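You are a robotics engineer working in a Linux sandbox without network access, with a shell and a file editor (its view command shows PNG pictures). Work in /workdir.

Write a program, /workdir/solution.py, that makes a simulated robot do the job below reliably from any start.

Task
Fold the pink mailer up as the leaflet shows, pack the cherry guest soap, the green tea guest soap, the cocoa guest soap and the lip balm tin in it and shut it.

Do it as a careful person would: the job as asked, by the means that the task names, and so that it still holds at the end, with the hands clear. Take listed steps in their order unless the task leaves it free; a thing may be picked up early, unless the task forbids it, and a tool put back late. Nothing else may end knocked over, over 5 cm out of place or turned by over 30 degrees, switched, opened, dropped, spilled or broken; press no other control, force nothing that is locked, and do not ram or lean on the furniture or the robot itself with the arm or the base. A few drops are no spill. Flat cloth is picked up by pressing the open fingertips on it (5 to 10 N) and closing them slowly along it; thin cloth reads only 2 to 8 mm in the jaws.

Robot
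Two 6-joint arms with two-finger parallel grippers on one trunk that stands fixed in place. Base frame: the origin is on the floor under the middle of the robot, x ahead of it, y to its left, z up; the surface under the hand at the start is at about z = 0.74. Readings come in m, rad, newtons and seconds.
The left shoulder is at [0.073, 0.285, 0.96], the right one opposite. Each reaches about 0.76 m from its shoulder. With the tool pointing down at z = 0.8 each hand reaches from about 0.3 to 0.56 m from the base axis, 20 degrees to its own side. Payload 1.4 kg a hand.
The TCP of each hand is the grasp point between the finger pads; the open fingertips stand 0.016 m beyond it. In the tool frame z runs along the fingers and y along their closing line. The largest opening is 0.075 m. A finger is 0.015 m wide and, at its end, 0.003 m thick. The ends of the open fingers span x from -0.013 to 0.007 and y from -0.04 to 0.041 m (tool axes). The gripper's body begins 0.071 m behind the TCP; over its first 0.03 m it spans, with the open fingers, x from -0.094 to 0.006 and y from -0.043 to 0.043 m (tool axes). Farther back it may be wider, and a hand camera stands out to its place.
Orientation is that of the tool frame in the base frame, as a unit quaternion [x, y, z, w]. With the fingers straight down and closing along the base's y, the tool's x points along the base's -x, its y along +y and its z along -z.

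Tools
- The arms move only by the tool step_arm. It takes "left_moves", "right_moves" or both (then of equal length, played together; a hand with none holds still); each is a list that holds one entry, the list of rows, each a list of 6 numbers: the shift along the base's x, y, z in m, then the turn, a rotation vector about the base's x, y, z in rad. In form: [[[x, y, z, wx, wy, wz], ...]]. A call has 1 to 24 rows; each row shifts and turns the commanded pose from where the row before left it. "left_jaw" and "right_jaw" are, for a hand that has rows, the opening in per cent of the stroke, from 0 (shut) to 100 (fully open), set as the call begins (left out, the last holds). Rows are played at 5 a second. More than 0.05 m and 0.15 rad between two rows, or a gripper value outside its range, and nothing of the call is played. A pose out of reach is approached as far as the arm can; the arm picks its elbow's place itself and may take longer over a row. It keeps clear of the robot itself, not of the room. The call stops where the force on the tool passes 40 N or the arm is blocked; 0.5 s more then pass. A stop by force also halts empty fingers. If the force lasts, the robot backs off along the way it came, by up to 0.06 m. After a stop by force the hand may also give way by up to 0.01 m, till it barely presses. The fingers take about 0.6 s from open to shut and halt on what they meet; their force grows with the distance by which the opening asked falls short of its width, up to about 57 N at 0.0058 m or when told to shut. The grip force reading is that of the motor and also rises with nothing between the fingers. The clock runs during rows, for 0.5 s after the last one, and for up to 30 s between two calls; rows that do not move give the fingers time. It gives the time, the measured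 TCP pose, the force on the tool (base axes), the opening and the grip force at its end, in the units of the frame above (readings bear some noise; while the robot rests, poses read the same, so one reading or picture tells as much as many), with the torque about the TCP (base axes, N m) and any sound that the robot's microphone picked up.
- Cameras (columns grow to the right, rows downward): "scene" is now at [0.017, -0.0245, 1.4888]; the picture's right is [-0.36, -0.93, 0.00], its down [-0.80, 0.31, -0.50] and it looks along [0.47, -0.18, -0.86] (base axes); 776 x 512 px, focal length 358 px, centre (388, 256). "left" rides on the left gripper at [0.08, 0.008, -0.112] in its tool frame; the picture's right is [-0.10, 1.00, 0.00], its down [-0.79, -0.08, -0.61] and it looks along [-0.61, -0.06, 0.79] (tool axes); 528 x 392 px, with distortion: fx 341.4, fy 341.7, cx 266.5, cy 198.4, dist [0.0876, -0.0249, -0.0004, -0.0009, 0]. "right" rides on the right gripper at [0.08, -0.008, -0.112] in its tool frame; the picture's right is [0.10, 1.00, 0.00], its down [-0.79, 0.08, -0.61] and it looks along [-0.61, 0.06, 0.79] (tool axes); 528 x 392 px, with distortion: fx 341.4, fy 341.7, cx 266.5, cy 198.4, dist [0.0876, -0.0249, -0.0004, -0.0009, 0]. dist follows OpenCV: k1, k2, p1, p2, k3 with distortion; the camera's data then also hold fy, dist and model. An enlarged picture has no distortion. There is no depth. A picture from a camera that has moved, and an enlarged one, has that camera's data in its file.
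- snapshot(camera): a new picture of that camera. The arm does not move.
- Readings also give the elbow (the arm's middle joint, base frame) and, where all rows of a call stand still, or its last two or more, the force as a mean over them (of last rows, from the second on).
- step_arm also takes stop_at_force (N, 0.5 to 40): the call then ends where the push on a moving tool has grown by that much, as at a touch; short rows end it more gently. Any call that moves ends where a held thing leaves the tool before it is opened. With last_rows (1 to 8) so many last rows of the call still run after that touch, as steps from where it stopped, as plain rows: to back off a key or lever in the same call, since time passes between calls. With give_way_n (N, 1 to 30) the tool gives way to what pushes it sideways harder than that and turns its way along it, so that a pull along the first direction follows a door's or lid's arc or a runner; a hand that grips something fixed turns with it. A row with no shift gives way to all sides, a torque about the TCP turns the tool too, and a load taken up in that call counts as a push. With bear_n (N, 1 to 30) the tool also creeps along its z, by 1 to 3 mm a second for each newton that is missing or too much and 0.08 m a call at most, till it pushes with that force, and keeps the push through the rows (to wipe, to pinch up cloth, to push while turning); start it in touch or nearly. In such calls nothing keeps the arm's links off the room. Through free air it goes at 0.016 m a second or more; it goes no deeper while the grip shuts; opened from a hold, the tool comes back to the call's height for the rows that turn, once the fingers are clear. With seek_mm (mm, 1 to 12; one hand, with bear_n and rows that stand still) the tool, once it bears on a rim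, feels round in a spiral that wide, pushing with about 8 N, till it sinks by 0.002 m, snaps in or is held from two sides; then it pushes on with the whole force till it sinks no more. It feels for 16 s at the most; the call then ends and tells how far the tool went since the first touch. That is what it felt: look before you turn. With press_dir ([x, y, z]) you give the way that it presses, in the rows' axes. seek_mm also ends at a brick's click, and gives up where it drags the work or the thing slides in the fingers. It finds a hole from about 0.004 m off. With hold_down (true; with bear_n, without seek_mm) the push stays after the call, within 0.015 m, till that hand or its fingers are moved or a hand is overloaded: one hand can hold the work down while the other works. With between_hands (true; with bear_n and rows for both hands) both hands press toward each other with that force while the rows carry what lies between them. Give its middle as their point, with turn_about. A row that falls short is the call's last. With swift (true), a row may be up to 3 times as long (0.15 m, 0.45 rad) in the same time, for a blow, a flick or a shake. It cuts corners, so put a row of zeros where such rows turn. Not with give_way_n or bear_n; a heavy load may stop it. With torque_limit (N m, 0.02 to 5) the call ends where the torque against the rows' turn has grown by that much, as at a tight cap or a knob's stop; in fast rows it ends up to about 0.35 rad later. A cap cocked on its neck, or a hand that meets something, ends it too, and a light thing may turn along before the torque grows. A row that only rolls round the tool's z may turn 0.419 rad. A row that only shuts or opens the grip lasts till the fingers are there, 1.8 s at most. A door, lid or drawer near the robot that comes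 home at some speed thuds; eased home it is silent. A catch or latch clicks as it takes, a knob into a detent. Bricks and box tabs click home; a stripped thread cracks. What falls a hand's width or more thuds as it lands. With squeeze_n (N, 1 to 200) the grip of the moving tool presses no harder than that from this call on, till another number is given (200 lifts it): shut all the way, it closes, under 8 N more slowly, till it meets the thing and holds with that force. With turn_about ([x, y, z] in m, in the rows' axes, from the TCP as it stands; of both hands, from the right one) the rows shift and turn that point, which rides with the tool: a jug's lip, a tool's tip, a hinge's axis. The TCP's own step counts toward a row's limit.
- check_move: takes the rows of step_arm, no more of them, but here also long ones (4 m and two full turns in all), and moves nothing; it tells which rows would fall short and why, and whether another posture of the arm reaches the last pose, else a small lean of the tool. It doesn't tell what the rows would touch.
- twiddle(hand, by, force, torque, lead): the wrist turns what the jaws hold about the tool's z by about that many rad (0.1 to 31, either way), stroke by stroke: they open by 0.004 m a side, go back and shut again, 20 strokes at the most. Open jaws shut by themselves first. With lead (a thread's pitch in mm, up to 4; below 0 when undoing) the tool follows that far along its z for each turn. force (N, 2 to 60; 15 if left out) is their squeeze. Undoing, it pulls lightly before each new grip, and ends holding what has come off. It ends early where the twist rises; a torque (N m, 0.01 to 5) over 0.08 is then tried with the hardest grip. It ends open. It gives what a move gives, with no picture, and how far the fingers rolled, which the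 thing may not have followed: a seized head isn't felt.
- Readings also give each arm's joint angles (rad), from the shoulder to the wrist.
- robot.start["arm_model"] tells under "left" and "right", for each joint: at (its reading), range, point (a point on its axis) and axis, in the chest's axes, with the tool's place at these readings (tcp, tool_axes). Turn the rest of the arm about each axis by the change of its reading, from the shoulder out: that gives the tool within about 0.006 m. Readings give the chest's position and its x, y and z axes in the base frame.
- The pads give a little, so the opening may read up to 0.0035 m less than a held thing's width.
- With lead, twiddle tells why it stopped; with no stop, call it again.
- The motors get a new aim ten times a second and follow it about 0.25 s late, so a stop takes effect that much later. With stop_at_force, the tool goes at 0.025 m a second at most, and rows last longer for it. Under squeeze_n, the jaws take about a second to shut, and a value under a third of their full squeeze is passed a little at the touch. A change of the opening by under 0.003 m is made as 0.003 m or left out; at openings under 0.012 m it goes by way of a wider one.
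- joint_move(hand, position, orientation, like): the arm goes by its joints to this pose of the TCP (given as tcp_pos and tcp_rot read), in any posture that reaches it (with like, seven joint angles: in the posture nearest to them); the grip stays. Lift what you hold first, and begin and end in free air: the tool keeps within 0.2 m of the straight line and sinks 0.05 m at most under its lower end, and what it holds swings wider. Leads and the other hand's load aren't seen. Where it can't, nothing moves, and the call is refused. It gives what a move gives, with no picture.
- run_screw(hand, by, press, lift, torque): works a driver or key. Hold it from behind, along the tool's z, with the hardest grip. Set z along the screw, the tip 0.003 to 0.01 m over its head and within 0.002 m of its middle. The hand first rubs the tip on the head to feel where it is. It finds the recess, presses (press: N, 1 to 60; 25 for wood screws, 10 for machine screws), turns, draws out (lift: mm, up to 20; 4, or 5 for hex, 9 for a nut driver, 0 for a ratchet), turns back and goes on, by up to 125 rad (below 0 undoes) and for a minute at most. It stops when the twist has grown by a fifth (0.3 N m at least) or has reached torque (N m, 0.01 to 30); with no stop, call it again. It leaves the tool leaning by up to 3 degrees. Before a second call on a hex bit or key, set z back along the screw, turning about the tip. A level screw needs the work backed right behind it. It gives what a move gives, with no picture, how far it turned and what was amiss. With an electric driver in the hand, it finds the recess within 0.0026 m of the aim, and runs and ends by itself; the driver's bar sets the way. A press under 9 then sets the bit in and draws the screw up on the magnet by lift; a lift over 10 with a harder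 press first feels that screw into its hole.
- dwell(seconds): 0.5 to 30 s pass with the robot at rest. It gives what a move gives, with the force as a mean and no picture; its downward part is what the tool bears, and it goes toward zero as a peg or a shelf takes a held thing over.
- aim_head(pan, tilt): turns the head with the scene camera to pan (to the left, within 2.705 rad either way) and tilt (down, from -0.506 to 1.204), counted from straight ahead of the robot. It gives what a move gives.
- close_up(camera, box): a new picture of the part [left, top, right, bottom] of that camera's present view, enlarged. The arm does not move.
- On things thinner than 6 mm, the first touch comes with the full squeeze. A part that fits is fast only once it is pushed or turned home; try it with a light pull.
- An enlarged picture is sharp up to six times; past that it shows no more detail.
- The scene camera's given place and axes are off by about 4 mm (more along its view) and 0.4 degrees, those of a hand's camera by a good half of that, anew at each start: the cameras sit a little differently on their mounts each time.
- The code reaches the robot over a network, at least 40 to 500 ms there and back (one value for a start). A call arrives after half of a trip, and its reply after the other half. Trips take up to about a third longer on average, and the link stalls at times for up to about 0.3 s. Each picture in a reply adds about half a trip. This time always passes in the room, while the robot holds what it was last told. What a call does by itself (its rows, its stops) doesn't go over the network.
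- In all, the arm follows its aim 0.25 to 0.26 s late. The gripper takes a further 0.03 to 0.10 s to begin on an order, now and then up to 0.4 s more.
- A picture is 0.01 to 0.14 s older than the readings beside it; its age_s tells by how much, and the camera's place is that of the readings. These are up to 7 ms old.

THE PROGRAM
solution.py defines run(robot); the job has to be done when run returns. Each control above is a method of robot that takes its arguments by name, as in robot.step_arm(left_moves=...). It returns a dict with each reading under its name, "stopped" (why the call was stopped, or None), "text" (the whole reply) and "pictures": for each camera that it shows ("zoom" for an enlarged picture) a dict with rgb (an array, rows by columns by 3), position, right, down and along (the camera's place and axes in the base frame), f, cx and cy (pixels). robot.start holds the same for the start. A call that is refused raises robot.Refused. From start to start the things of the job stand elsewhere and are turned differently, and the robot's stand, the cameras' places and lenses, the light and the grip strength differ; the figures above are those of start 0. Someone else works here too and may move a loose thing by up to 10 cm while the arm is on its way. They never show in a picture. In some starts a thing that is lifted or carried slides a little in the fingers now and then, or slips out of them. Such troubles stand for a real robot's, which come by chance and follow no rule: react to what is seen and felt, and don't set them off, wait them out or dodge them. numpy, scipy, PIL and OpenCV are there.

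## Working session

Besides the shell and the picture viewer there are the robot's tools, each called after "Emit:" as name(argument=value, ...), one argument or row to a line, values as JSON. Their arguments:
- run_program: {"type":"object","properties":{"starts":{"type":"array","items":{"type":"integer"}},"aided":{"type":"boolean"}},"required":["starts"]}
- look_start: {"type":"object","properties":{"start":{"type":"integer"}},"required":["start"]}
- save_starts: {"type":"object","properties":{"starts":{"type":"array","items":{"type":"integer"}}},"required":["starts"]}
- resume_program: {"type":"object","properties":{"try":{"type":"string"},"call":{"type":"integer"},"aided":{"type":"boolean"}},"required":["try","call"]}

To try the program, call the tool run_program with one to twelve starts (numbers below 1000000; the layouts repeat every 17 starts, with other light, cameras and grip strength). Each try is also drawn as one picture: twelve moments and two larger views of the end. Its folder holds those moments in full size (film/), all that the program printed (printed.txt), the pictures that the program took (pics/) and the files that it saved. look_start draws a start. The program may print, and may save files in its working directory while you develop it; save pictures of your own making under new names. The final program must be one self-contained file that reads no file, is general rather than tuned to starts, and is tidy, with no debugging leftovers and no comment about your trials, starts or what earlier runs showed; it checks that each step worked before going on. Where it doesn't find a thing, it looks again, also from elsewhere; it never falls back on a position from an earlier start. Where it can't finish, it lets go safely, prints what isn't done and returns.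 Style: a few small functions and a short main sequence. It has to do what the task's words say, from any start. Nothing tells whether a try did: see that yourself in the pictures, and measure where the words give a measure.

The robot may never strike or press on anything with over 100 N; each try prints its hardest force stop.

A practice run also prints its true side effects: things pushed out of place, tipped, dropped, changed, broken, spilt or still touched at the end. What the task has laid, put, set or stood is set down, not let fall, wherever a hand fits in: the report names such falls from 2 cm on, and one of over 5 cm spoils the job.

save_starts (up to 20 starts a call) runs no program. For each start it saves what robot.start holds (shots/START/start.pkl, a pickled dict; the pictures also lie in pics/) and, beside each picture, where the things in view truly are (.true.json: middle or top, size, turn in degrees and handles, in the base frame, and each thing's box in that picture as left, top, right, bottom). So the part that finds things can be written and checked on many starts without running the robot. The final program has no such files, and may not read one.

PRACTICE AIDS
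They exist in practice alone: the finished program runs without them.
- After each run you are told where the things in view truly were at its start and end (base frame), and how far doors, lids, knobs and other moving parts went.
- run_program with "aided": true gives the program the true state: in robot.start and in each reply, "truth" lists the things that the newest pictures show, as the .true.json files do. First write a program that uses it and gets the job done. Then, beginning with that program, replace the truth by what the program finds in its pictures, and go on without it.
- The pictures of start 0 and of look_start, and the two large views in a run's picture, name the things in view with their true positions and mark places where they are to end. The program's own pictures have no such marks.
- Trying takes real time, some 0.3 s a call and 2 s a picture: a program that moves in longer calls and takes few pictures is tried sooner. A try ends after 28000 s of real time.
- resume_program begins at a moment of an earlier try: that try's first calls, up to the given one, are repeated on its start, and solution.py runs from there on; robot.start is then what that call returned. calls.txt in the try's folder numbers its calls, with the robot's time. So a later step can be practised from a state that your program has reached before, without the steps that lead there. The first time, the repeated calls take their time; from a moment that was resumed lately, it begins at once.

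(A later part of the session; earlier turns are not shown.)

```bash
cd /workdir && cat src/d_eye.py src/e_rig.py
```

```text
class Shape:
    """A thing made of flat convex parts: their planes, which of these show its colour, and points along their edges."""

    def __init__(self, outlines, height, creases=None):
        self.planes, self.coloured, rows = [], [], []
        for k, outline in enumerate(outlines):
            planes = prism(outline, 0, height, 0.2)
            folds = [(abs(planes @ [*at, 0, 1]) < 2) & (abs(planes[:, :3] @ axis) < 0.01)
                     for at, axis in creases[k]] if creases else [True]
            self.planes.append(planes)
            self.coloured.append(np.any(folds, 0) | (planes[:, 2] != 0))
            corners = hull(outline, 0.2)
            for a, b in zip(corners, np.roll(corners, -1, 0)):
                count = int(norm(b - a) / (7 if creases else 3)) + 1
                rows += [(k, *a + (b - a) * (i + 0.5) / count, z, *unit(b - a), 0) for i in range(count) for z in (0, height)]
        rows = np.array(rows)
        self.owner, self.points, self.tangents = rows[:, 0].astype(int), rows[:, 1:4], rows[:, 4:]

    def edges(self, parts):
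        R = parts[self.owner, :3, :3]
        return np.einsum("nij,nj->ni", R, self.points) + parts[self.owner, :3, 3], np.einsum("nij,nj->ni", R, self.tangents)

    def cast(self, parts, rays):
        """For rays from the origin: how many times their length they go to meet the thing, and whether it shows its colour."""
        depth, coloured = np.full(len(rays), np.inf), np.zeros(len(rays), bool)
        for planes, faces, T in zip(self.planes, self.coloured, parts):
            planes = np.float32(planes @ inv(T))
            slope = planes[:, :3] @ np.float32(rays.T) + 1e-9
            t = -planes[:, 3:] / slope
            entry = np.where(slope < 0, t, 0)
            near = entry.max(0)
            hit = (near < np.where(slope > 0, t, np.inf).min(0)) & (near < depth)
            depth[hit], coloured[hit] = near[hit], faces[entry[:, hit].argmax(0)]
        return depth, coloured


MAILER = Shape([panel[3] for panel in PANELS.values()], CARD,
               [[(at, axis) for other, (parent, at, axis, _) in PANELS.items() if parent and name in (other, parent)]
                for name in PANELS])


def panels(M, angles):
    return np.array(list(frames(M, angles).values()))


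def camera_pose(picture):
    u, _, vt = np.linalg.svd(np.array([picture["right"], picture["down"], picture["along"]], float).T)
    return pose(np.array(picture["position"]) * 1000, u @ vt)


class View:
    """A picture without distortion, its camera's place C, its colours, and where the robot is not in the way."""

    def __init__(self, picture, C, balls):
        self.picture, self.C, self.balls = picture, C, balls
        self.f, self.centre = picture["f"], np.array([picture["cx"], picture["cy"]])
        logs = np.log(cv2.GaussianBlur(np.float32(picture["rgb"]), (0, 0), 0.8) + 10)
        red, blue = logs[..., 0] - logs[..., 1], logs[..., 2] - logs[..., 1]
        wood = (red > 0.08) & (red < 0.45) & (blue < -0.2) & (red + blue > -0.3)
        usual = np.median(np.r_[np.c_[red[wood], blue[wood], logs[..., 1][wood]][::17], [(0.21, -0.35, 5)]], 0)
        self.red, self.blue, self.light = red - float(usual[0] - 0.21), blue - float(usual[1] + 0.35), logs[..., 1] - float(usual[2])
        self.pink = ramp(self.red + self.blue, -0.05, 0.29) * ramp(self.red - self.blue, -0.05, 0.05)
        self.wood = np.float32((abs(self.red - 0.23) < 0.12) & (self.blue < -0.23) & (abs(self.red + self.blue + 0.14) < 0.13))
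        dark = np.uint8((self.light < -0.45) & (self.red < 0.16) & (self.red + self.blue < 0.15))
        size = int(4 * self.f * C[2, 2] / (TABLE - C[2, 3])) + 3
        hidden = cv2.morphologyEx(dark, cv2.MORPH_OPEN, np.ones((size, size)))
        for centre, radius in zip(apply(inv(C), balls[:, :3]), balls[:, 3]):
            if centre[2] > radius + 0.5 * norm(centre[:2]):
                cv2.circle(hidden, np.int32(self.pixels(centre)), int(self.f * radius * norm(centre) / centre[2] ** 2), 1, -1)
        self.clear = np.float32(1 - cv2.dilate(hidden, np.ones((7, 7))))

    def pixels(self, points):
        return points[..., :2] / np.maximum(points[..., 2:], 1) * self.f + self.centre

    def sample(self, image, points):
        """The image's values where these points (rows by columns, in the camera's frame) show; zero outside."""
        return cv2.remap(image, np.float32(self.pixels(points) - 0.5), None, cv2.INTER_LINEAR)

    def cover(self, M, angles):
        """The part of the picture that the mailer covers."""
        mask = np.zeros(self.pink.shape, np.uint8)
        for name, T in frames(inv(self.C) @ M, angles).items():
            corners = apply(T, [(*corner, CARD / 2) for corner in PANELS[name][3]])
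            if corners[:, 2].min() > 20:
                cv2.fillPoly(mask, [np.int32(self.pixels(corners))], 1)
        return mask

    def match(self, shape, image, parts, reach):
        """Looks for the edges of the thing's colour near where they should be, with the parts given in the camera's frame.
        Returns the edge points found, the planes of sight through their finds, and how many should have been seen."""
        points, along = shape.edges(parts)
        seen = np.flatnonzero(self.sample(self.clear, points[None])[0] > 0.99)
        across = unit(np.cross(points[seen], along[seen]))
        (near, left), (far, right) = (shape.cast(parts, points[seen] + s * across) for s in (-0.4, 0.4))
        keep = (left != right) & (np.minimum(near, far) > 1 - 5 / norm(points[seen]))
        seen, across = seen[keep], (across * np.where(left, 1, -1)[:, None])[keep]
        if len(seen) < 10:
            return seen[:0], across[:0], 0
        s = np.arange(-30, 31) * max(reach / 20, 0.5 * np.median(points[seen, 2]) / self.f, 0.3)
        line = points[seen, None] + across[:, None] * s[:, None]
        values, clear, s = self.sample(image, line), self.sample(self.clear, line) > 0.99, s[3:-3]
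        fall = (values[:, :-6] - values[:, 6:]) * (clear[:, :-6] & clear[:, 6:])
        best = np.argmax(fall * np.exp(-0.5 * (s / reach) ** 2), 1)
        peak = fall[np.arange(len(best)), best]
        weight = np.maximum(fall - 0.5 * peak[:, None], 1e-9) * (abs(np.arange(len(s)) - best[:, None]) < 6)
        offset = weight @ s / weight.sum(1)
        good = (peak > 0.4) & (abs(offset) < 2 * reach)
        sight = unit(np.cross(points[seen] + across * offset[:, None], along[seen]))
        return seen[good], sight[good], len(seen)


def fit(shape, views, images, place, spread, reaches):
    """The numbers x for which the thing's parts, at place(x), lie on the edges in the pictures; x is expected within spread.
    Also returns the covariance of x, how many edge points fit, and their share of those that should be seen."""
    x, spread = np.zeros(len(spread)), np.array(spread, float)
    for reach in reaches:
        found = [view.match(shape, image, inv(view.C) @ place(x), reach) for view, image in zip(views, images)]

        def misfit(x):
            points = shape.edges(place(x))[0]
            return np.concatenate([(apply(inv(view.C), points[k]) * sight).sum(1) for view, (k, sight, _) in zip(views, found)])

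        r, step = misfit(x), 0 * x
        J = np.array([(misfit(x + d) - r) / d.sum() for d in np.diag(spread / 1000)]).T
        for softness in (2, 1, 0.5, 0.35, 0.3):
            weighted = J.T / (1 + ((r + J @ step) / (reach * softness)) ** 2) / reach ** 2
            covariance = np.linalg.inv(weighted @ J + np.diag(spread ** -2))
            step = -covariance @ (weighted @ r + x / spread ** 2)
        x += step
    count = (abs(r + J @ step) < 0.75 * reaches[-1]).sum()
    return x, covariance, count, count / max(sum(f[2] for f in found), 1)


def seek(score, M, reach, turn, step, turn_step):
    """The place along the table near M with the best score, by grids that grow finer."""
    for _ in range(3):
        shifts = np.arange(-(reach // step), reach // step + 1) * step
        places = M @ slide(*grid(shifts, shifts, np.arange(-(turn // turn_step), turn // turn_step + 1) * turn_step).T)
        scores = np.concatenate([score(np.float32(places[i:i + 2000])) for i in range(0, len(places), 2000)])
        M, reach, turn, step, turn_step = places[scores.argmax()], step, min(turn, turn_step), step / 2.5, turn_step / 2.5
    return M, scores.max()


def seek_mailer(views, M, angles, reach, turn):
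    """The place near M where the mailer covers what is pink and leaves the wood around it bare."""
    marks = []
    for view in views:
        rays = apply(inv(view.C) @ M, grid(np.arange(-190, 380, 22), np.arange(-286, 287, 22), [0]))
        depth = MAILER.cast(inv(view.C) @ panels(M, angles), rays)[0]
        marks.append((apply(inv(M) @ view.C, rays * np.minimum(depth, 1)[:, None]), np.where(depth < 2, 1, -1),
                      (np.float32(view.pink > 0.7) * (view.red < 0.5) - view.wood) * view.clear))
    return seek(lambda places: sum(view.sample(image, apply(inv(view.C) @ places, points)) @ signs
                                   for view, (points, signs, image) in zip(views, marks)), M, reach, turn, 25, 10)


class Ground:
    """What is known of the table: its front edge, and how far each cell is from anything on it and from anything tall."""
    CELLS = grid(np.arange(0, 1100, 10), np.arange(-900, 800, 10), [TABLE]).reshape(110, 170, 3)

    def __init__(self):
        self.seen, self.bare = np.zeros((2, 2, 110, 170))
        self.edge, self.distances = 0.0, np.full((2, 110, 170), 200.0)

    def add(self, view, M):
        """Takes in a view with the flat mailer at M: a place is empty if bare table shows behind it."""
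        table = np.maximum(view.wood, cv2.dilate(view.cover(M, {}), np.ones((11, 11))))
        for k, height in enumerate((0, 100)):
            points = apply(inv(view.C), self.CELLS + height * Z)
            clear = (view.sample(view.clear, points) > 0.99) & (points[..., 2] > 100)
            self.seen[k] += clear
            self.bare[k] += clear & (view.sample(table, points) > 0.7)

    def settle(self):
        empty = self.bare > 0.15 * self.seen
        row = np.argmax(empty[0, :, 50:120].mean(1) > 0.5)
        taken = np.uint8([~empty[0], ~empty[0] & ~empty[1] & (self.seen[1] > 0)])
        taken[0, :row + 2] = taken[1, :row + 20] = 0
        taken = [cv2.morphologyEx(layer, cv2.MORPH_OPEN, np.ones((size, size))) for layer, size in zip(taken, (3, 5))]
        self.edge, self.distances = 10.0 * row, 10 * np.array([cv2.distanceTransform(1 - t, cv2.DIST_L2, 5) for t in taken]) - 5

    def gap(self, points):
        """How far these points are from the things that stand about."""
        cells = np.clip(np.int32((points[..., :2] - self.CELLS[0, 0, :2]) / 10 + 0.5), 0, [109, 169])
        low, tall = np.maximum(self.distances[:, cells[..., 0], cells[..., 1]], 0)
        return np.minimum(np.hypot(low, np.maximum(points[..., 2] - TABLE - 26, 0)),
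                          np.hypot(tall, np.maximum(points[..., 2] - TABLE - 330, 0)))


class Rig:
    """The robot with what it knows: the mailer's place M, its creases' angles, the table and the scene camera's place."""

    def __init__(self, robot):
        self.robot, self.reply = robot, robot.start
        self.hands = {name: Hand(self, name) for name in SIDE}
        self.M, self.angles, self.ground, self.goods = pose([400, 0, TABLE]), {}, Ground(), {}
        self.scene = camera_pose(robot.start["pictures"]["scene"])
        self.random = np.random.default_rng(0)

    def send(self, aims, **options):
        """One call that leads each given hand through its list of joint angles, a row for each."""
        for hand, path in aims.items():
            poses = chain(hand.name, np.array([hand.aim, *path]))[6] @ TCP
            options[hand.name + "_moves"] = [[(gap(A, B) / [1000, 1000, 1000, 1, 1, 1]).tolist() for A, B in zip(poses, poses[1:])]]
        try:
            self.reply = self.robot.step_arm(**options)
        except self.robot.Refused as refusal:
            raise Trouble(f"a move was refused: {refusal}")
        stopped = self.reply["stopped"] or next((name for name in self.reply if "out of reach" in name), None)
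        for hand in self.hands.values():
            hand.read(self.reply)
            hand.aim = hand.q if stopped else aims.get(hand, [hand.aim])[-1]
        return stopped

    def play(self, paths, step=30.0, turn=0.12, rest=0, **options):
        """Leads each given hand through its joint angles in rows of at most step and turn. A stop that only tells of
        something leaving the fingers is passed over: the steps check for themselves what the fingers hold."""
        rows = {hand: hand.rows(path, step, turn) for hand, path in paths.items()}
        count = max(map(len, rows.values())) + rest
        rows = {hand: (r + r[-1:] * count)[:count] for hand, r in rows.items()}
        for i in range(0, count, 24):
            before = {hand: [hand.aim] for hand in self.hands.values()}
            stopped = self.send({hand: r[i:i + 24] for hand, r in rows.items()}, **options)
            if stopped:
                require("left the tool" in stopped, stopped)
                done = {hand: i + norm(np.array(r[i:i + 24]) - hand.q).argmin() for hand, r in rows.items()}
                return self.play({**before, **{hand: r[done[hand]:] for hand, r in rows.items()}}, step, turn, **options)


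# A key is a pose of a hand in the mailer's frame, with how it pushes there, its opening, and the creases' angles then.
Key = namedtuple("Key", "T force point torque jaw state")


def key(p, R, force=ZERO, point=ZERO, torque=ZERO, jaw=0, **state):
    """The key that puts a point of the hand at p."""
    return Key(pose(p - R @ np.asarray(point, float), R), np.asarray(force, float), point, torque, jaw, state)


def backed(k, back=0, up=0):
    return k._replace(T=pose(up * Z) @ k.T @ pose(-back * Z), force=ZERO, torque=ZERO)


def tool(yaw, lean=0, toward=0):
    """Fingers down, turned by yaw, then leaned to point toward that azimuth."""
    return rot(rot(Z, toward) @ -Y, lean) @ rot(Z, yaw) @ DOWN


def tilt(yaw, pitch, lean=0):
    """Fingers down, turned by yaw, pitched to point toward the lid, then leaned to point away from the hand's own side."""
    return rot(X, -lean) @ rot(Y, -pitch) @ tool(yaw)


ANY_WAY = np.array([tool(yaw, lean, toward) for lean in range(0, 91, 10) for toward in range(0, 360 if lean else 1, 20)
                    for yaw in range(0, 360, 15)])
AMPLE, LEAST = np.array([14, 25, 12, 10, 30.0]), np.array([6, 15, 24, 18, 24.0])
WEIGHTS = np.array([4, 4, 3, 2, 2, 1])


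def worry(room):
    """A cost for rows of the slack to the joints' ends and the gaps to shelf, table, things and other arm."""
    short = np.maximum(1 - room / AMPLE, 0)
    return (8 * short ** 2 + 2 * short + 0.3 * np.maximum(1 - room / (2.5 * AMPLE), 0)).sum(-1)


class Hand(Arm):
    """An arm at work. Its keys and the names of side panels are told as for the left hand, and mirrored for the right."""

    def __init__(self, rig, name):
        super().__init__(name, rig.reply)
        self.rig, self.mirror = rig, np.diag([1.0, SIDE[name], 1, 1])
        self.held = self.grip = self.bearing = None
        self.radii = RADII

    @property
    def mate(self):
        return self.rig.hands[OTHER[self.name]]

    def own(self, name):
        return f"{self.name}_{name}" if "left_" + name in PANELS else name

    def angles(self, state):
        own = {self.own(name): angle * (SIDE[self.name] if name == "roll" else 1) for name, angle in state.items()}
        return {**self.rig.angles, **own}

    def expect(self, **state):
        self.rig.angles = self.angles(state)

    def angle(self, name):
        return self.rig.angles.get(self.own(name), 0.0)

    def panel(self, name, **state):
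        return self.mirror @ frames(np.eye(4), self.angles(state))[self.own(name)] @ self.mirror

    def local(self, T):
        return self.mirror @ inv(self.rig.M) @ T @ self.mirror

    def place(self):
        return self.local(self.tip())

    def posture(self, T, M=None):
        return self.solve((self.rig.M if M is None else M) @ self.mirror @ T @ self.mirror)

    def command(self, k, M=None):
        S = self.mirror[:3, :3]
        W = (self.rig.M if M is None else M)[:3, :3] @ S
        return self.leaning(self.posture(k.T, M), W @ k.force, S @ k.point, W @ k.torque * SIDE[self.name])

    def room(self, q, opening, state=None, skip=(), mates=None, touching=True):
        """For joint angles: the slack to the joints' ends (degrees) and the gaps to shelf, table, things and other arm.
        The mailer counts if a state is given; the other arm as it stands, unless its postures and openings are given."""
        read, true = spheres(self.name, q, opening), self.balls(q, opening)
        use = ~AT_TIP if touching else RADII > 0
        balls, radii, mate = true[..., use, :], self.radii[use], self.mate
        gaps = [np.degrees(np.minimum(q - LOW, HIGH - q).min(-1)), np.minimum(shelf_gap(read), shelf_gap(true) + 5),
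                (balls[..., 2] - radii).min(-1) - TABLE, *np.full((2, *q.shape[:-1]), 99.0)]
        if "ground" not in skip:
            gaps[3] = (self.rig.ground.gap(balls) - radii).min(-1)
        if state is not None:
            parts, skip = frames(self.rig.M, self.angles(state)), [self.own(name) for name in skip]
            gaps[3] = np.minimum(gaps[3], solid_gap(balls, radii, [PRISMS[n] @ inv(T) for n, T in parts.items() if n not in skip]))
        for other, width in [(mate.q, mate.opening)] if mates is None else mates:
            gaps[4] = np.minimum(gaps[4], arm_gap(true, mate.balls(other, width)) + 5)
            gaps[4] = np.minimum(gaps[4], arm_gap(read, spheres(mate.name, mate.aim if mates is None else other, width)))
        return np.stack(gaps, -1)

    def choose(self, keys, cost=0, **options):
        """Of keys that each hold the same number of poses, those poses that leave most room; with their number and cost."""
        postures, commands = np.array([self.posture(k.T) for k in keys]), np.array([self.command(k) for k in keys])
        slack = np.minimum(np.minimum(postures, commands) - LOW, HIGH - np.maximum(postures, commands)).min((0, 2))
        cost = cost + 200 * np.maximum(abs(commands - postures).max((0, 2)) - 0.125, 0) + 100 * np.maximum(0.1 - slack, 0)
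        some = np.flatnonzero(slack >= min(slack.max(), 0.05))
        cost = cost[some] + worry(np.min([self.room(q[some], k.jaw, k.state, **options) for q, k in zip(postures, keys)], 0))
        best = some[cost.argmin()]
        return [k._replace(T=k.T[best]) for k in keys], best, cost.min()

    def rows(self, path, step, turn):
        rows = []
        for a, b in zip([self.aim, *path], path):
            require(((b > LOW - 0.03) & (b < HIGH + 0.03)).all(), f"the {self.name} hand does not reach there")
            fine = chain(self.name, np.linspace(a, b, 7))[6] @ TCP
            d = np.array([gap(A, B) for A, B in zip(fine, fine[1:])])
            rows += list(np.linspace(a, b, int(6 * max(norm(d[:, :3]).max() / step, norm(d[:, 3:]).max() / turn)) + 2)[1:])
        return rows

    def go(self, *path, jaw=None, along={}, **options):
        if jaw is not None:
            options[self.name + "_jaw"] = float(np.clip(jaw / 0.75, 0, 100))
        self.rig.play({self: path or [self.aim], **along}, **options)

    def do(self, *keys, keep=0, **options):
        """Goes through the keys, keeping so much of how far it now trails; the other hand, if it bears down, leans against it."""
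        mate, along = self.mate, {}
        if mate.bearing is not None:
            along[mate] = [mate.leaning(mate.bearing, (self.rig.M @ self.mirror)[:3, :2] @ keys[-1].force[:2] * -0.45)]
        self.go(*[self.command(k) + keep * (self.aim - self.q) for k in keys], along=along, **options)

    def bear(self, k, **options):
        """Holds the mailer down with this key from now on."""
        self.go(self.command(k), **options)
        self.bearing = self.aim

    def route(self, goal, opening):
        """A clear way through joint space, by growing a tree from either end and then cutting corners."""
        start, random = self.aim, self.rig.random
        ends = self.room(np.array([start, goal]), opening, {}, touching=False)

        def clear(a, b):
            q, need = np.linspace(a, b, int(norm((b - a) * WEIGHTS) / 0.1) + 2), LEAST
            for end, at in zip(ends, (start, goal)):
                need = np.minimum(need, end - 2 + 12 * norm((q - at) * WEIGHTS)[:, None])
            return (self.room(q, opening, {}, touching=False) >= need).all()

        trees, way = [[[start]], [[goal]]], [start, goal] if clear(start, goal) else None
        for k in range(800):
            if way:
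                break
            mine, theirs = trees[k % 2], trees[1 - k % 2]
            to = np.clip(start + random.random() * (goal - start) + random.normal(0, 0.2 + k / 800, 6), LOW, HIGH)
            branch = min(mine, key=lambda b: norm((b[-1] - to) * WEIGHTS))
            to = branch[-1] + (to - branch[-1]) * min(1, random.uniform(0.3, 1.5) / norm((to - branch[-1]) * WEIGHTS))
            if clear(branch[-1], to):
                mine.append(branch + [to])
                near = min(theirs, key=lambda b: norm((b[-1] - to) * WEIGHTS))
                if clear(to, near[-1]):
                    way = (mine[-1] + near[::-1])[::1 - 2 * (k % 2)]
        require(way, f"the {self.name} hand finds no clear way")
        short = [0]
        while short[-1] < len(way) - 1:
            i = short[-1]
            short.append(next(j for j in range(len(way) - 1, i, -1) if j == i + 1 or clear(way[i], way[j])))
        return [way[i] for i in short[1:]]

    def travel(self, goal, jaw=None):
        """Goes through free air; briskly, unless it carries something."""
        pace = dict(step=75, turn=0.27, swift=True, rest=1) if self.radii is RADII else {}
        for q in self.route(goal, max(jaw or 0, self.opening)):
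            self.go(q, jaw=jaw, **pace)

    def park(self):
        poses = pose(grid([240, 300], [350, 410], [930, 990]) * [1, SIDE[self.name], 1], tool(20 * SIDE[self.name]))
        q = self.solve(poses)
        self.travel(q[(worry(self.room(q, 75, {}, touching=False)) + 0.1 * norm(q - self.q)).argmin()])

    def withdraw(self, back=0, up=0, jaw=None):
        """Stops pushing, opens the fingers if told to, and draws back along them and upward."""
        self.held = self.bearing = None
        if jaw is not None:
            self.go(self.q)
            self.go(jaw=jaw, rest=1, squeeze_n=200)
        self.go(self.q, self.solve(pose(up * Z) @ self.tip() @ pose(-back * Z)))
```

```bash
cd /workdir && cat src/f_sight.py src/g_moves.py
```

```text
# Spread of an arm's errors: six joint offsets, the camera's mount, the shift and the tilt of the arm's foot.
ERRORS = np.array([0.02, 0.01, 0.015, 0.045, 0.045, 0.045, 2.5, 2.5, 2.5, 0.004, 0.004, 0.004, 9, 9, 6, 0.008, 0.008])


def look(rig, hand=None, around=None):
    """A new view: all that a hand's camera sees, or the scene camera's picture, or its part around these points."""
    camera = hand.name if hand else "scene"
    first = rig.robot.start["pictures"][camera]
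    size = np.array(first["rgb"].shape[1::-1])
    low, high = np.zeros(2), size
    if around is not None:
        points = apply(inv(rig.scene), around)
        pixels, rim = points[:, :2] / points[:, 2:] * first["f"] + [first["cx"], first["cy"]], 70 * first["f"] / points[:, 2].mean()
        low, high = np.clip(pixels.min(0) - rim, 0, size - 80), np.clip(pixels.max(0) + rim, 80, size)
    picture = rig.robot.close_up(camera=camera, box=[int(k) for k in (*low, *high)])["pictures"]["zoom"]
    if hand:
        hand.q = joints(camera, camera_pose(picture) @ inv(hand.mount))
    return View(picture, hand.camera() if hand else rig.scene, np.concatenate([h.body() for h in rig.hands.values()]))


def overview(rig):
    return look(rig, around=MAILER.edges(panels(rig.M, rig.angles))[0])


def viewpoints(hand, targets, distance):
    """Joint angles with plenty of room from which the hand's camera sees one of the targets above its fingers."""
    sight = ANY_WAY @ hand.mount[:3, :3] @ [0, -0.2, 0.98]
    ways, sight = ANY_WAY[sight[:, 2] < -0.6], sight[sight[:, 2] < -0.6]
    q = hand.solve(pose(np.array(targets)[:, None] - distance * sight - ways @ hand.mount[:3, 3], ways)).reshape(-1, 6)
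    q = q[((q > LOW + 0.25) & (q < HIGH - 0.25)).all(1)]
    return q[(hand.room(q, 75, {}, touching=False) > [0, 45, 90, 45, 50]).all(1) & (hand.balls(q, 75)[..., 0].max(1) < 560)]


def unlike(q, start, count):
    """So many of these joint angles, as unlike each other as can be, in a short order from start."""
    chosen = [start]
    for _ in range(min(count, len(q))):
        chosen.append(q[norm((q[:, None] - chosen) * [1, 1, 1, 1, 1.3, 0.7]).min(1).argmax()])
    order = [chosen.pop(0)]
    while chosen:
        order.append(chosen.pop(abs(np.array(chosen) - order[-1]).max(1).argmin()))
    return order[1:]


def view_from(hand, target, distance=360, avoid=()):
    """Takes the hand's camera to a near place from which the other arm does not hide the target, and looks."""
    q = viewpoints(hand, [target], distance)
    require(len(q), f"the {hand.name} hand finds no place to look from")
    line, others = hand.camera(q)[:, None, :3, 3] - target, hand.mate.body()
    along = np.clip(((others[:, :3] - target) * line).sum(-1) / distance ** 2, 0.25, 1)
    hidden = ramp((norm(target + along[..., None] * line - others[:, :3]) - others[:, 3]).min(1), 90, 0)
    cost = 3 * hidden + 0.4 * abs(q - hand.q).max(1) - line[:, 0, 2] / distance + sum(3 * ramp(norm(q - a), 1.5, 0) for a in avoid)
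    hand.travel(q[cost.argmin()])
    return look(hand.rig, hand)


def place_camera(view, M, spread, sure):
    """Where a camera truly is as seen from the flat mailer at M, with the covariance; nothing if the view is poor."""
    near = M if sure else seek_mailer([view], M, {}, 50, 10)[0]
    x, covariance, count, share = fit(MAILER, [view], [view.pink], lambda x: panels(view.C @ inv(view.C @ nudge(x)) @ near, {}),
                                      np.repeat(spread, 3), (24, 16, 10, 6, 3, 2, 2)[2 * sure:])
    return (inv(near) @ view.C @ nudge(x), covariance) if count > 70 and share > 0.55 else ()


def fit_errors(rig, sights):
    """Sets the arms' errors and the mailer's place so that they explain where the hands' cameras were found."""
    hands = list(rig.hands.values())

    def misfit(x):
        M, errors, out = rig.M @ slide(*x[34:]), dict(zip(hands, x[:34].reshape(2, 17) * ERRORS)), [x[:34], x[34:] / 50]
        for hand, q, found, covariance in sights:
            weight = np.linalg.cholesky(np.linalg.inv(covariance + np.diag([0.7] * 3 + [0.0012] * 3) ** 2)).T
            out.append(weight @ gap(np.eye(4), inv(M @ found) @ hand.camera(q, errors[hand])))
        return np.concatenate(out)

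    x = np.r_[hands[0].errors / ERRORS, hands[1].errors / ERRORS, ZERO]
    result = least_squares(misfit, x, loss="soft_l1", f_scale=3, max_nfev=12, ftol=1e-3)
    rig.M = rig.M @ slide(*result.x[34:])
    hands[0].errors, hands[1].errors = result.x[:34].reshape(2, 17) * ERRORS
    return np.sqrt(np.mean(result.fun[37:] ** 2))


def calibrate(rig, hand, sights):
    """Shows the flat mailer to a hand's camera from many sides, and then the table beside it. Returns the pictures."""
    side, shots = SIDE[hand.name] * Y, []
    for targets, count in ((apply(rig.M, [ZERO, 80 * X, 70 * side]), 8), ([rig.M[:3, 3] + 60 * X + 300 * side], 2)):
        for q in unlike(viewpoints(hand, targets, 360), hand.q, count):
            hand.travel(q)
            view = look(rig, hand)
            shots.append((hand, hand.q, view.picture, view.balls))
            if found := place_camera(view, rig.M, (20, 0.07), False):
                sights.append((hand, hand.q, *found))
                fit_errors(rig, sights)
    hand.park()
    return shots


def survey(rig):
    """Finds the flat mailer, measures the errors of the arms and of the scene camera on it, and maps the table."""
    hands, sights = list(rig.hands.values()), []
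    views = [look(rig, hand) for hand in hands]
    for hand in hands:
        hand.errors = np.zeros(17)
        hand.park()
    rig.M = seek_mailer(views + [look(rig)], rig.M, {}, 250, 60)[0]
    before = overview(rig)
    shots = calibrate(rig, hands[0], sights) + calibrate(rig, hands[1], sights)
    after = overview(rig)
    for _ in range(2):
        sights = [(hand, q, *found) for hand, q, picture, balls in shots
                  if (found := place_camera(View(picture, hand.camera(q), balls), rig.M, (20, 0.07), True))]
        require(all(sum(s[0] is hand for s in sights) > 4 for hand in hands), "the mailer is not seen well")
        misfit = fit_errors(rig, sights)
    require(misfit < 2.5, "the views of the mailer do not agree")
    found = [place_camera(view, rig.M, (12, 0.012), False) for view in (before, after)]
    require(all(found) and norm(gap(inv(found[0][0]), inv(found[1][0]))[:3]) < 5, "the mailer does not lie where it lay")
    rig.scene = rig.M @ found[1][0]
    for hand, q, picture, balls in shots:
        rig.ground.add(View(picture, hand.camera(q), balls), rig.M)
    rig.ground.add(look(rig), rig.M)
    rig.ground.settle()


def track(rig, views, loose={}):
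    """Brings the mailer's place and angles up to date; loose names creases that may be far off, and by how much."""
    names, tries = list(PANELS)[1:], []
    weights = [(2 * v.pink - 1) * v.clear * (norm(v.C[:3, 3] - rig.M[:3, 3]) / v.f) ** 2 for v in views]
    for wide in (False, True):
        M, angles = seek_mailer(views, rig.M, rig.angles, 125, 30)[0] if wide else rig.M, dict(rig.angles)
        for name, doubt in loose.items():
            angles[name] = max(angles.get(name, 0) + np.linspace(-2, 2, 21) * doubt, key=lambda a: sum(
                (v.cover(M, {**angles, name: a}) * w).sum() for v, w in zip(views, weights)) - 80 * ((a - angles.get(name, 0)) / doubt) ** 2)
        first = np.array([angles.get(name, 0.0) for name in names])
        spread = [6 if name in loose else 2.5 if abs(a) > 5 else 0.7 for name, a in zip(names, first)]
        x, _, count, share = fit(MAILER, views, [v.pink for v in views],
                                 lambda x: panels(M @ slide(*x[:3]), dict(zip(names, first + x[3:]))),
                                 [8, 8, 3, *spread], (14, 9, 6, 4, 3, 3))
        tries.append((count, share, M @ slide(*x[:3]), dict(zip(names, first + x[3:]))))
        if share > 0.6:
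            break
    count, share, M, angles = max(tries, key=lambda t: t[0])
    if count > 50 and share > 0.35:
        rig.M, rig.angles = M, angles
    return count > 50 and share > 0.35


def inspect(hand, **loose):
    """Has a good look at the mailer with this free hand and the scene camera; again from elsewhere if need be."""
    rig, tried = hand.rig, []
    for _ in range(3):
        view = view_from(hand, apply(rig.M, [10, 30 * SIDE[hand.name], 40]), avoid=tried)
        if track(rig, [view, overview(rig)], {hand.own(name): doubt for name, doubt in loose.items()}):
            return
        tried.append(hand.q)
    raise Trouble("the mailer is not found")


def arrive(hand, k):
    """Takes the hand to a key in free air, and makes sure there that the mailer still stands where it stood."""
    rig = hand.rig
    for _ in range(3):
        hand.travel(hand.posture(k.T), k.jaw)
        before = rig.M
        if not track(rig, [look(rig, hand), overview(rig)]):
            inspect(hand)
        elif norm(gap(before, rig.M) * [1, 1, 1, 150, 150, 150]) < 10:
            return
    raise Trouble("the mailer does not stay in its place")


# Corners of the two shut fingers, and the ways in which a hand may press down with them.
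FINGERS = np.array([(x, side * y, z) for z, back, y in ((0, -6, 3), (-10, -14, 4), (-20, -23, 5.5), (-30, -31, 7), (-42, -41, 11))
                    for x in (back, 6) for side in (1, -1)])
PRESSING = ANY_WAY[ANY_WAY[:, 2, 2] < -0.63][::2]


def under(hand, names, spot, push, off=0, **state):
    """Every way to lay the shut fingers against the outer face of a panel (and those level with it), with a cost for each."""
    T = hand.panel(names[0], **state)
    ways = T[:3, :3].T @ ANY_WAY
    points = [*spot, 0] + FINGERS @ ways.transpose(0, 2, 1)
    sides = [PRISMS.get("left_" + name, PRISMS.get(name))[:8] for name in names]
    within = np.min([(points[..., :2] @ planes[:, :2].T + planes[:, 3]).max(-1) for planes in sides], 0) < 2
    depth = np.where(within, points[..., 2], 0).max(1) + off
    k = key(apply(T, [*spot, 0] - np.outer(depth, Z)), ANY_WAY, push * T[:3, 2], **state)
    return k, np.where(ways[:, 2, 2] > -0.72, depth / 40, 99)


def sweep(hand, stages, **options):
    """One key of each stage, so that the hand has room all along and turns little."""
    ways, total, last = None, None, None
    for k, cost in stages:
        q = hand.posture(k.T)
        some = np.flatnonzero((np.minimum(q - LOW, HIGH - q).min(1) > 0.08) & (cost < 99))
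        require(len(some), f"the {hand.name} hand does not reach there")
        q = q[some]
        cost = cost[some] + worry(hand.room(q, k.jaw, k.state, **options))
        if ways is None:
            ways, total = some[:, None], cost
        else:
            steps = 1.5 * ((q * q).sum(1)[:, None] + (last * last).sum(1) - 2 * q @ last.T) + total
            ways, total = np.c_[ways[steps.argmin(1)], some], cost + steps.min(1)
        last = q
    return [k._replace(T=k.T[i]) for (k, _), i in zip(stages, ways[total.argmin()])]


def push_round(hand, name, stages, seconds):
    """Folds a small flap by pushing from behind, holds it so that the crease sets, and goes back the same way."""
    keys = sweep(hand, [(backed(stages[0][0], 35), stages[0][1]), *stages])
    arrive(hand, keys[0])
    hand.do(*keys[1:], step=20, rest=5 * seconds)
    require(norm(hand.push()) < 9, f"the {hand.own(name)} does not fold")
    hand.do(*map(backed, keys[-2:2:-1]), backed(keys[3], 30, 35))
    hand.expect(**{name: 0.56 * keys[-1].state[name]})


def touch_down(hand, k):
    """Sets the fingertips down gently, from just above the key."""
    hand.do(backed(k, up=9), keep=0.5)
    hand.do(k._replace(force=-4 * Z), step=4, turn=0.02)


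def pinch(spot, heading, flip):
    """Poses in the flat drawing that hold the card by its faces, the fingers pointing along heading."""
    along = turns(2, np.radians(heading)) @ X
    across = np.multiply.outer(flip, Z)
    return pose(np.insert(np.float64(spot), 2, CARD / 2, -1), np.stack([np.cross(across, along), across, along], -1))


def carry(hand, force=ZERO, torque=ZERO, point=ZERO, **state):
    """The key in which the hand has its panel when the creases stand so."""
    return Key(hand.panel(hand.held, **state) @ hand.grip, np.asarray(force, float), point, np.asarray(torque, float), 3, state)


def note_grip(hand, name, **state):
    """Checks that the fingers are shut on the card, and notes where they have it."""
    require(0.8 < hand.opening < 4.5, f"the {hand.name} hand does not hold the {name} panel")
    T = inv(hand.panel(name, **state)) @ hand.place()
    hand.held, hand.grip = name, pinch(T[:2, 3], azimuth(T[:3, 2]), np.sign(T[2, 1]))


def take(hand, name, grips, states=({},), cost=0):
    """Takes a standing panel by its faces, with that one of the grips that leaves most room in all the states."""
    keys = [Key(hand.panel(name, **state) @ grips, ZERO, ZERO, ZERO, 3, state) for state in states]
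    keys = hand.choose([backed(keys[0], 48)._replace(jaw=45), *keys], cost, skip=[name, PANELS[name][0]])[0]
    arrive(hand, keys[0])
    hand.do(keys[1], step=20)
    hand.go(jaw=0, rest=2, squeeze_n=200)
    note_grip(hand, name, **states[0])


def best_place(rig, jobs, effort=0.3):
    """Where on the table the mailer leaves the hands most room for these (hand, key) jobs and can be slid to; and the cost."""
    x, y, yaw = rig.M[0, 3], rig.M[1, 3], azimuth(rig.M[:3, 0])
    moves = grid(np.arange(-120, 200, 15), np.arange(-120, 121, 15), np.arange(-42, 43, 6))
    moves = moves[(abs(x + moves[:, 0] - 410) < 100) & (abs(yaw + moves[:, 2]) < 46) | ~moves.any(1)]
    cost = 0.006 * norm(moves * [1, 1, 2.5]) + effort * moves.any(1)
    rim = MAILER.edges(panels(np.eye(4), rig.angles))[0][::7]
    now = rig.ground.gap(apply(rig.M, rim)).min()
    for part in (0.33, 0.67, 1):
        places = pose(TABLE * Z) @ slide(*([x, y, yaw] + part * moves).T)
        cost += 0.4 * np.maximum(min(22, now + 12 * (part == 1)) - rig.ground.gap(apply(places, rim)).min(1), 0)
    cost += 0.4 * np.maximum(rig.ground.edge + 15 - apply(places, [(-64, 100, 0), (-64, -100, 0)])[..., 0].min(1), 0)
    places, cost = places[cost.argsort()[:1500]], np.sort(cost)[:1500]
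    for hand in dict(jobs):
        keys = [k for h, k in jobs if h is hand]
        rooms = [hand.room(hand.posture(k.T, places), k.jaw, mates=()) for k in keys]
        cost += worry(np.min(rooms, 0))
        tips = apply(places @ hand.mirror, [k.T[:3, 3] for k in keys])
        cost += 0.4 * np.where(tips[..., 2] < TABLE + 5, np.maximum(rig.ground.edge + 20 - tips[..., 0], 0), 0).max(1)
    return places[cost.argmin()], cost.min()


def drag(rig, goal):
    """Slides the flat mailer, with a fingertip of each hand in the notch between its back ear and its wing."""
    hands, notch, keys = list(rig.hands.values()), (137, 129, 0), {}
    for hand in hands:
        k = key(notch, PRESSING, -4 * Z)
        there = k._replace(T=hand.local(goal) @ k.T)
        keys[hand] = hand.choose([k, there], 6 * abs(PRESSING[:, 1, 2] + 0.35), mates=())[0][0]
    for hand in hands:
        arrive(hand, backed(keys[hand], up=30))
    for hand in hands:
        touch_down(hand, keys[hand])
    places = between(rig.M, goal, 12)
    rig.play({hand: [hand.command(keys[hand], M) for M in places] for hand in hands}, rest=1)
    rig.M = goal
    for hand in hands:
        hand.withdraw(up=50)


def shift(hand, goal):
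    """Slides the mailer by the wall that the hand holds."""
    if not np.allclose(goal, hand.rig.M):
        hand.go(*[hand.command(carry(hand, -2 * Z), M) for M in between(hand.rig.M, goal, 6)], step=18)
        hand.rig.M = goal
```

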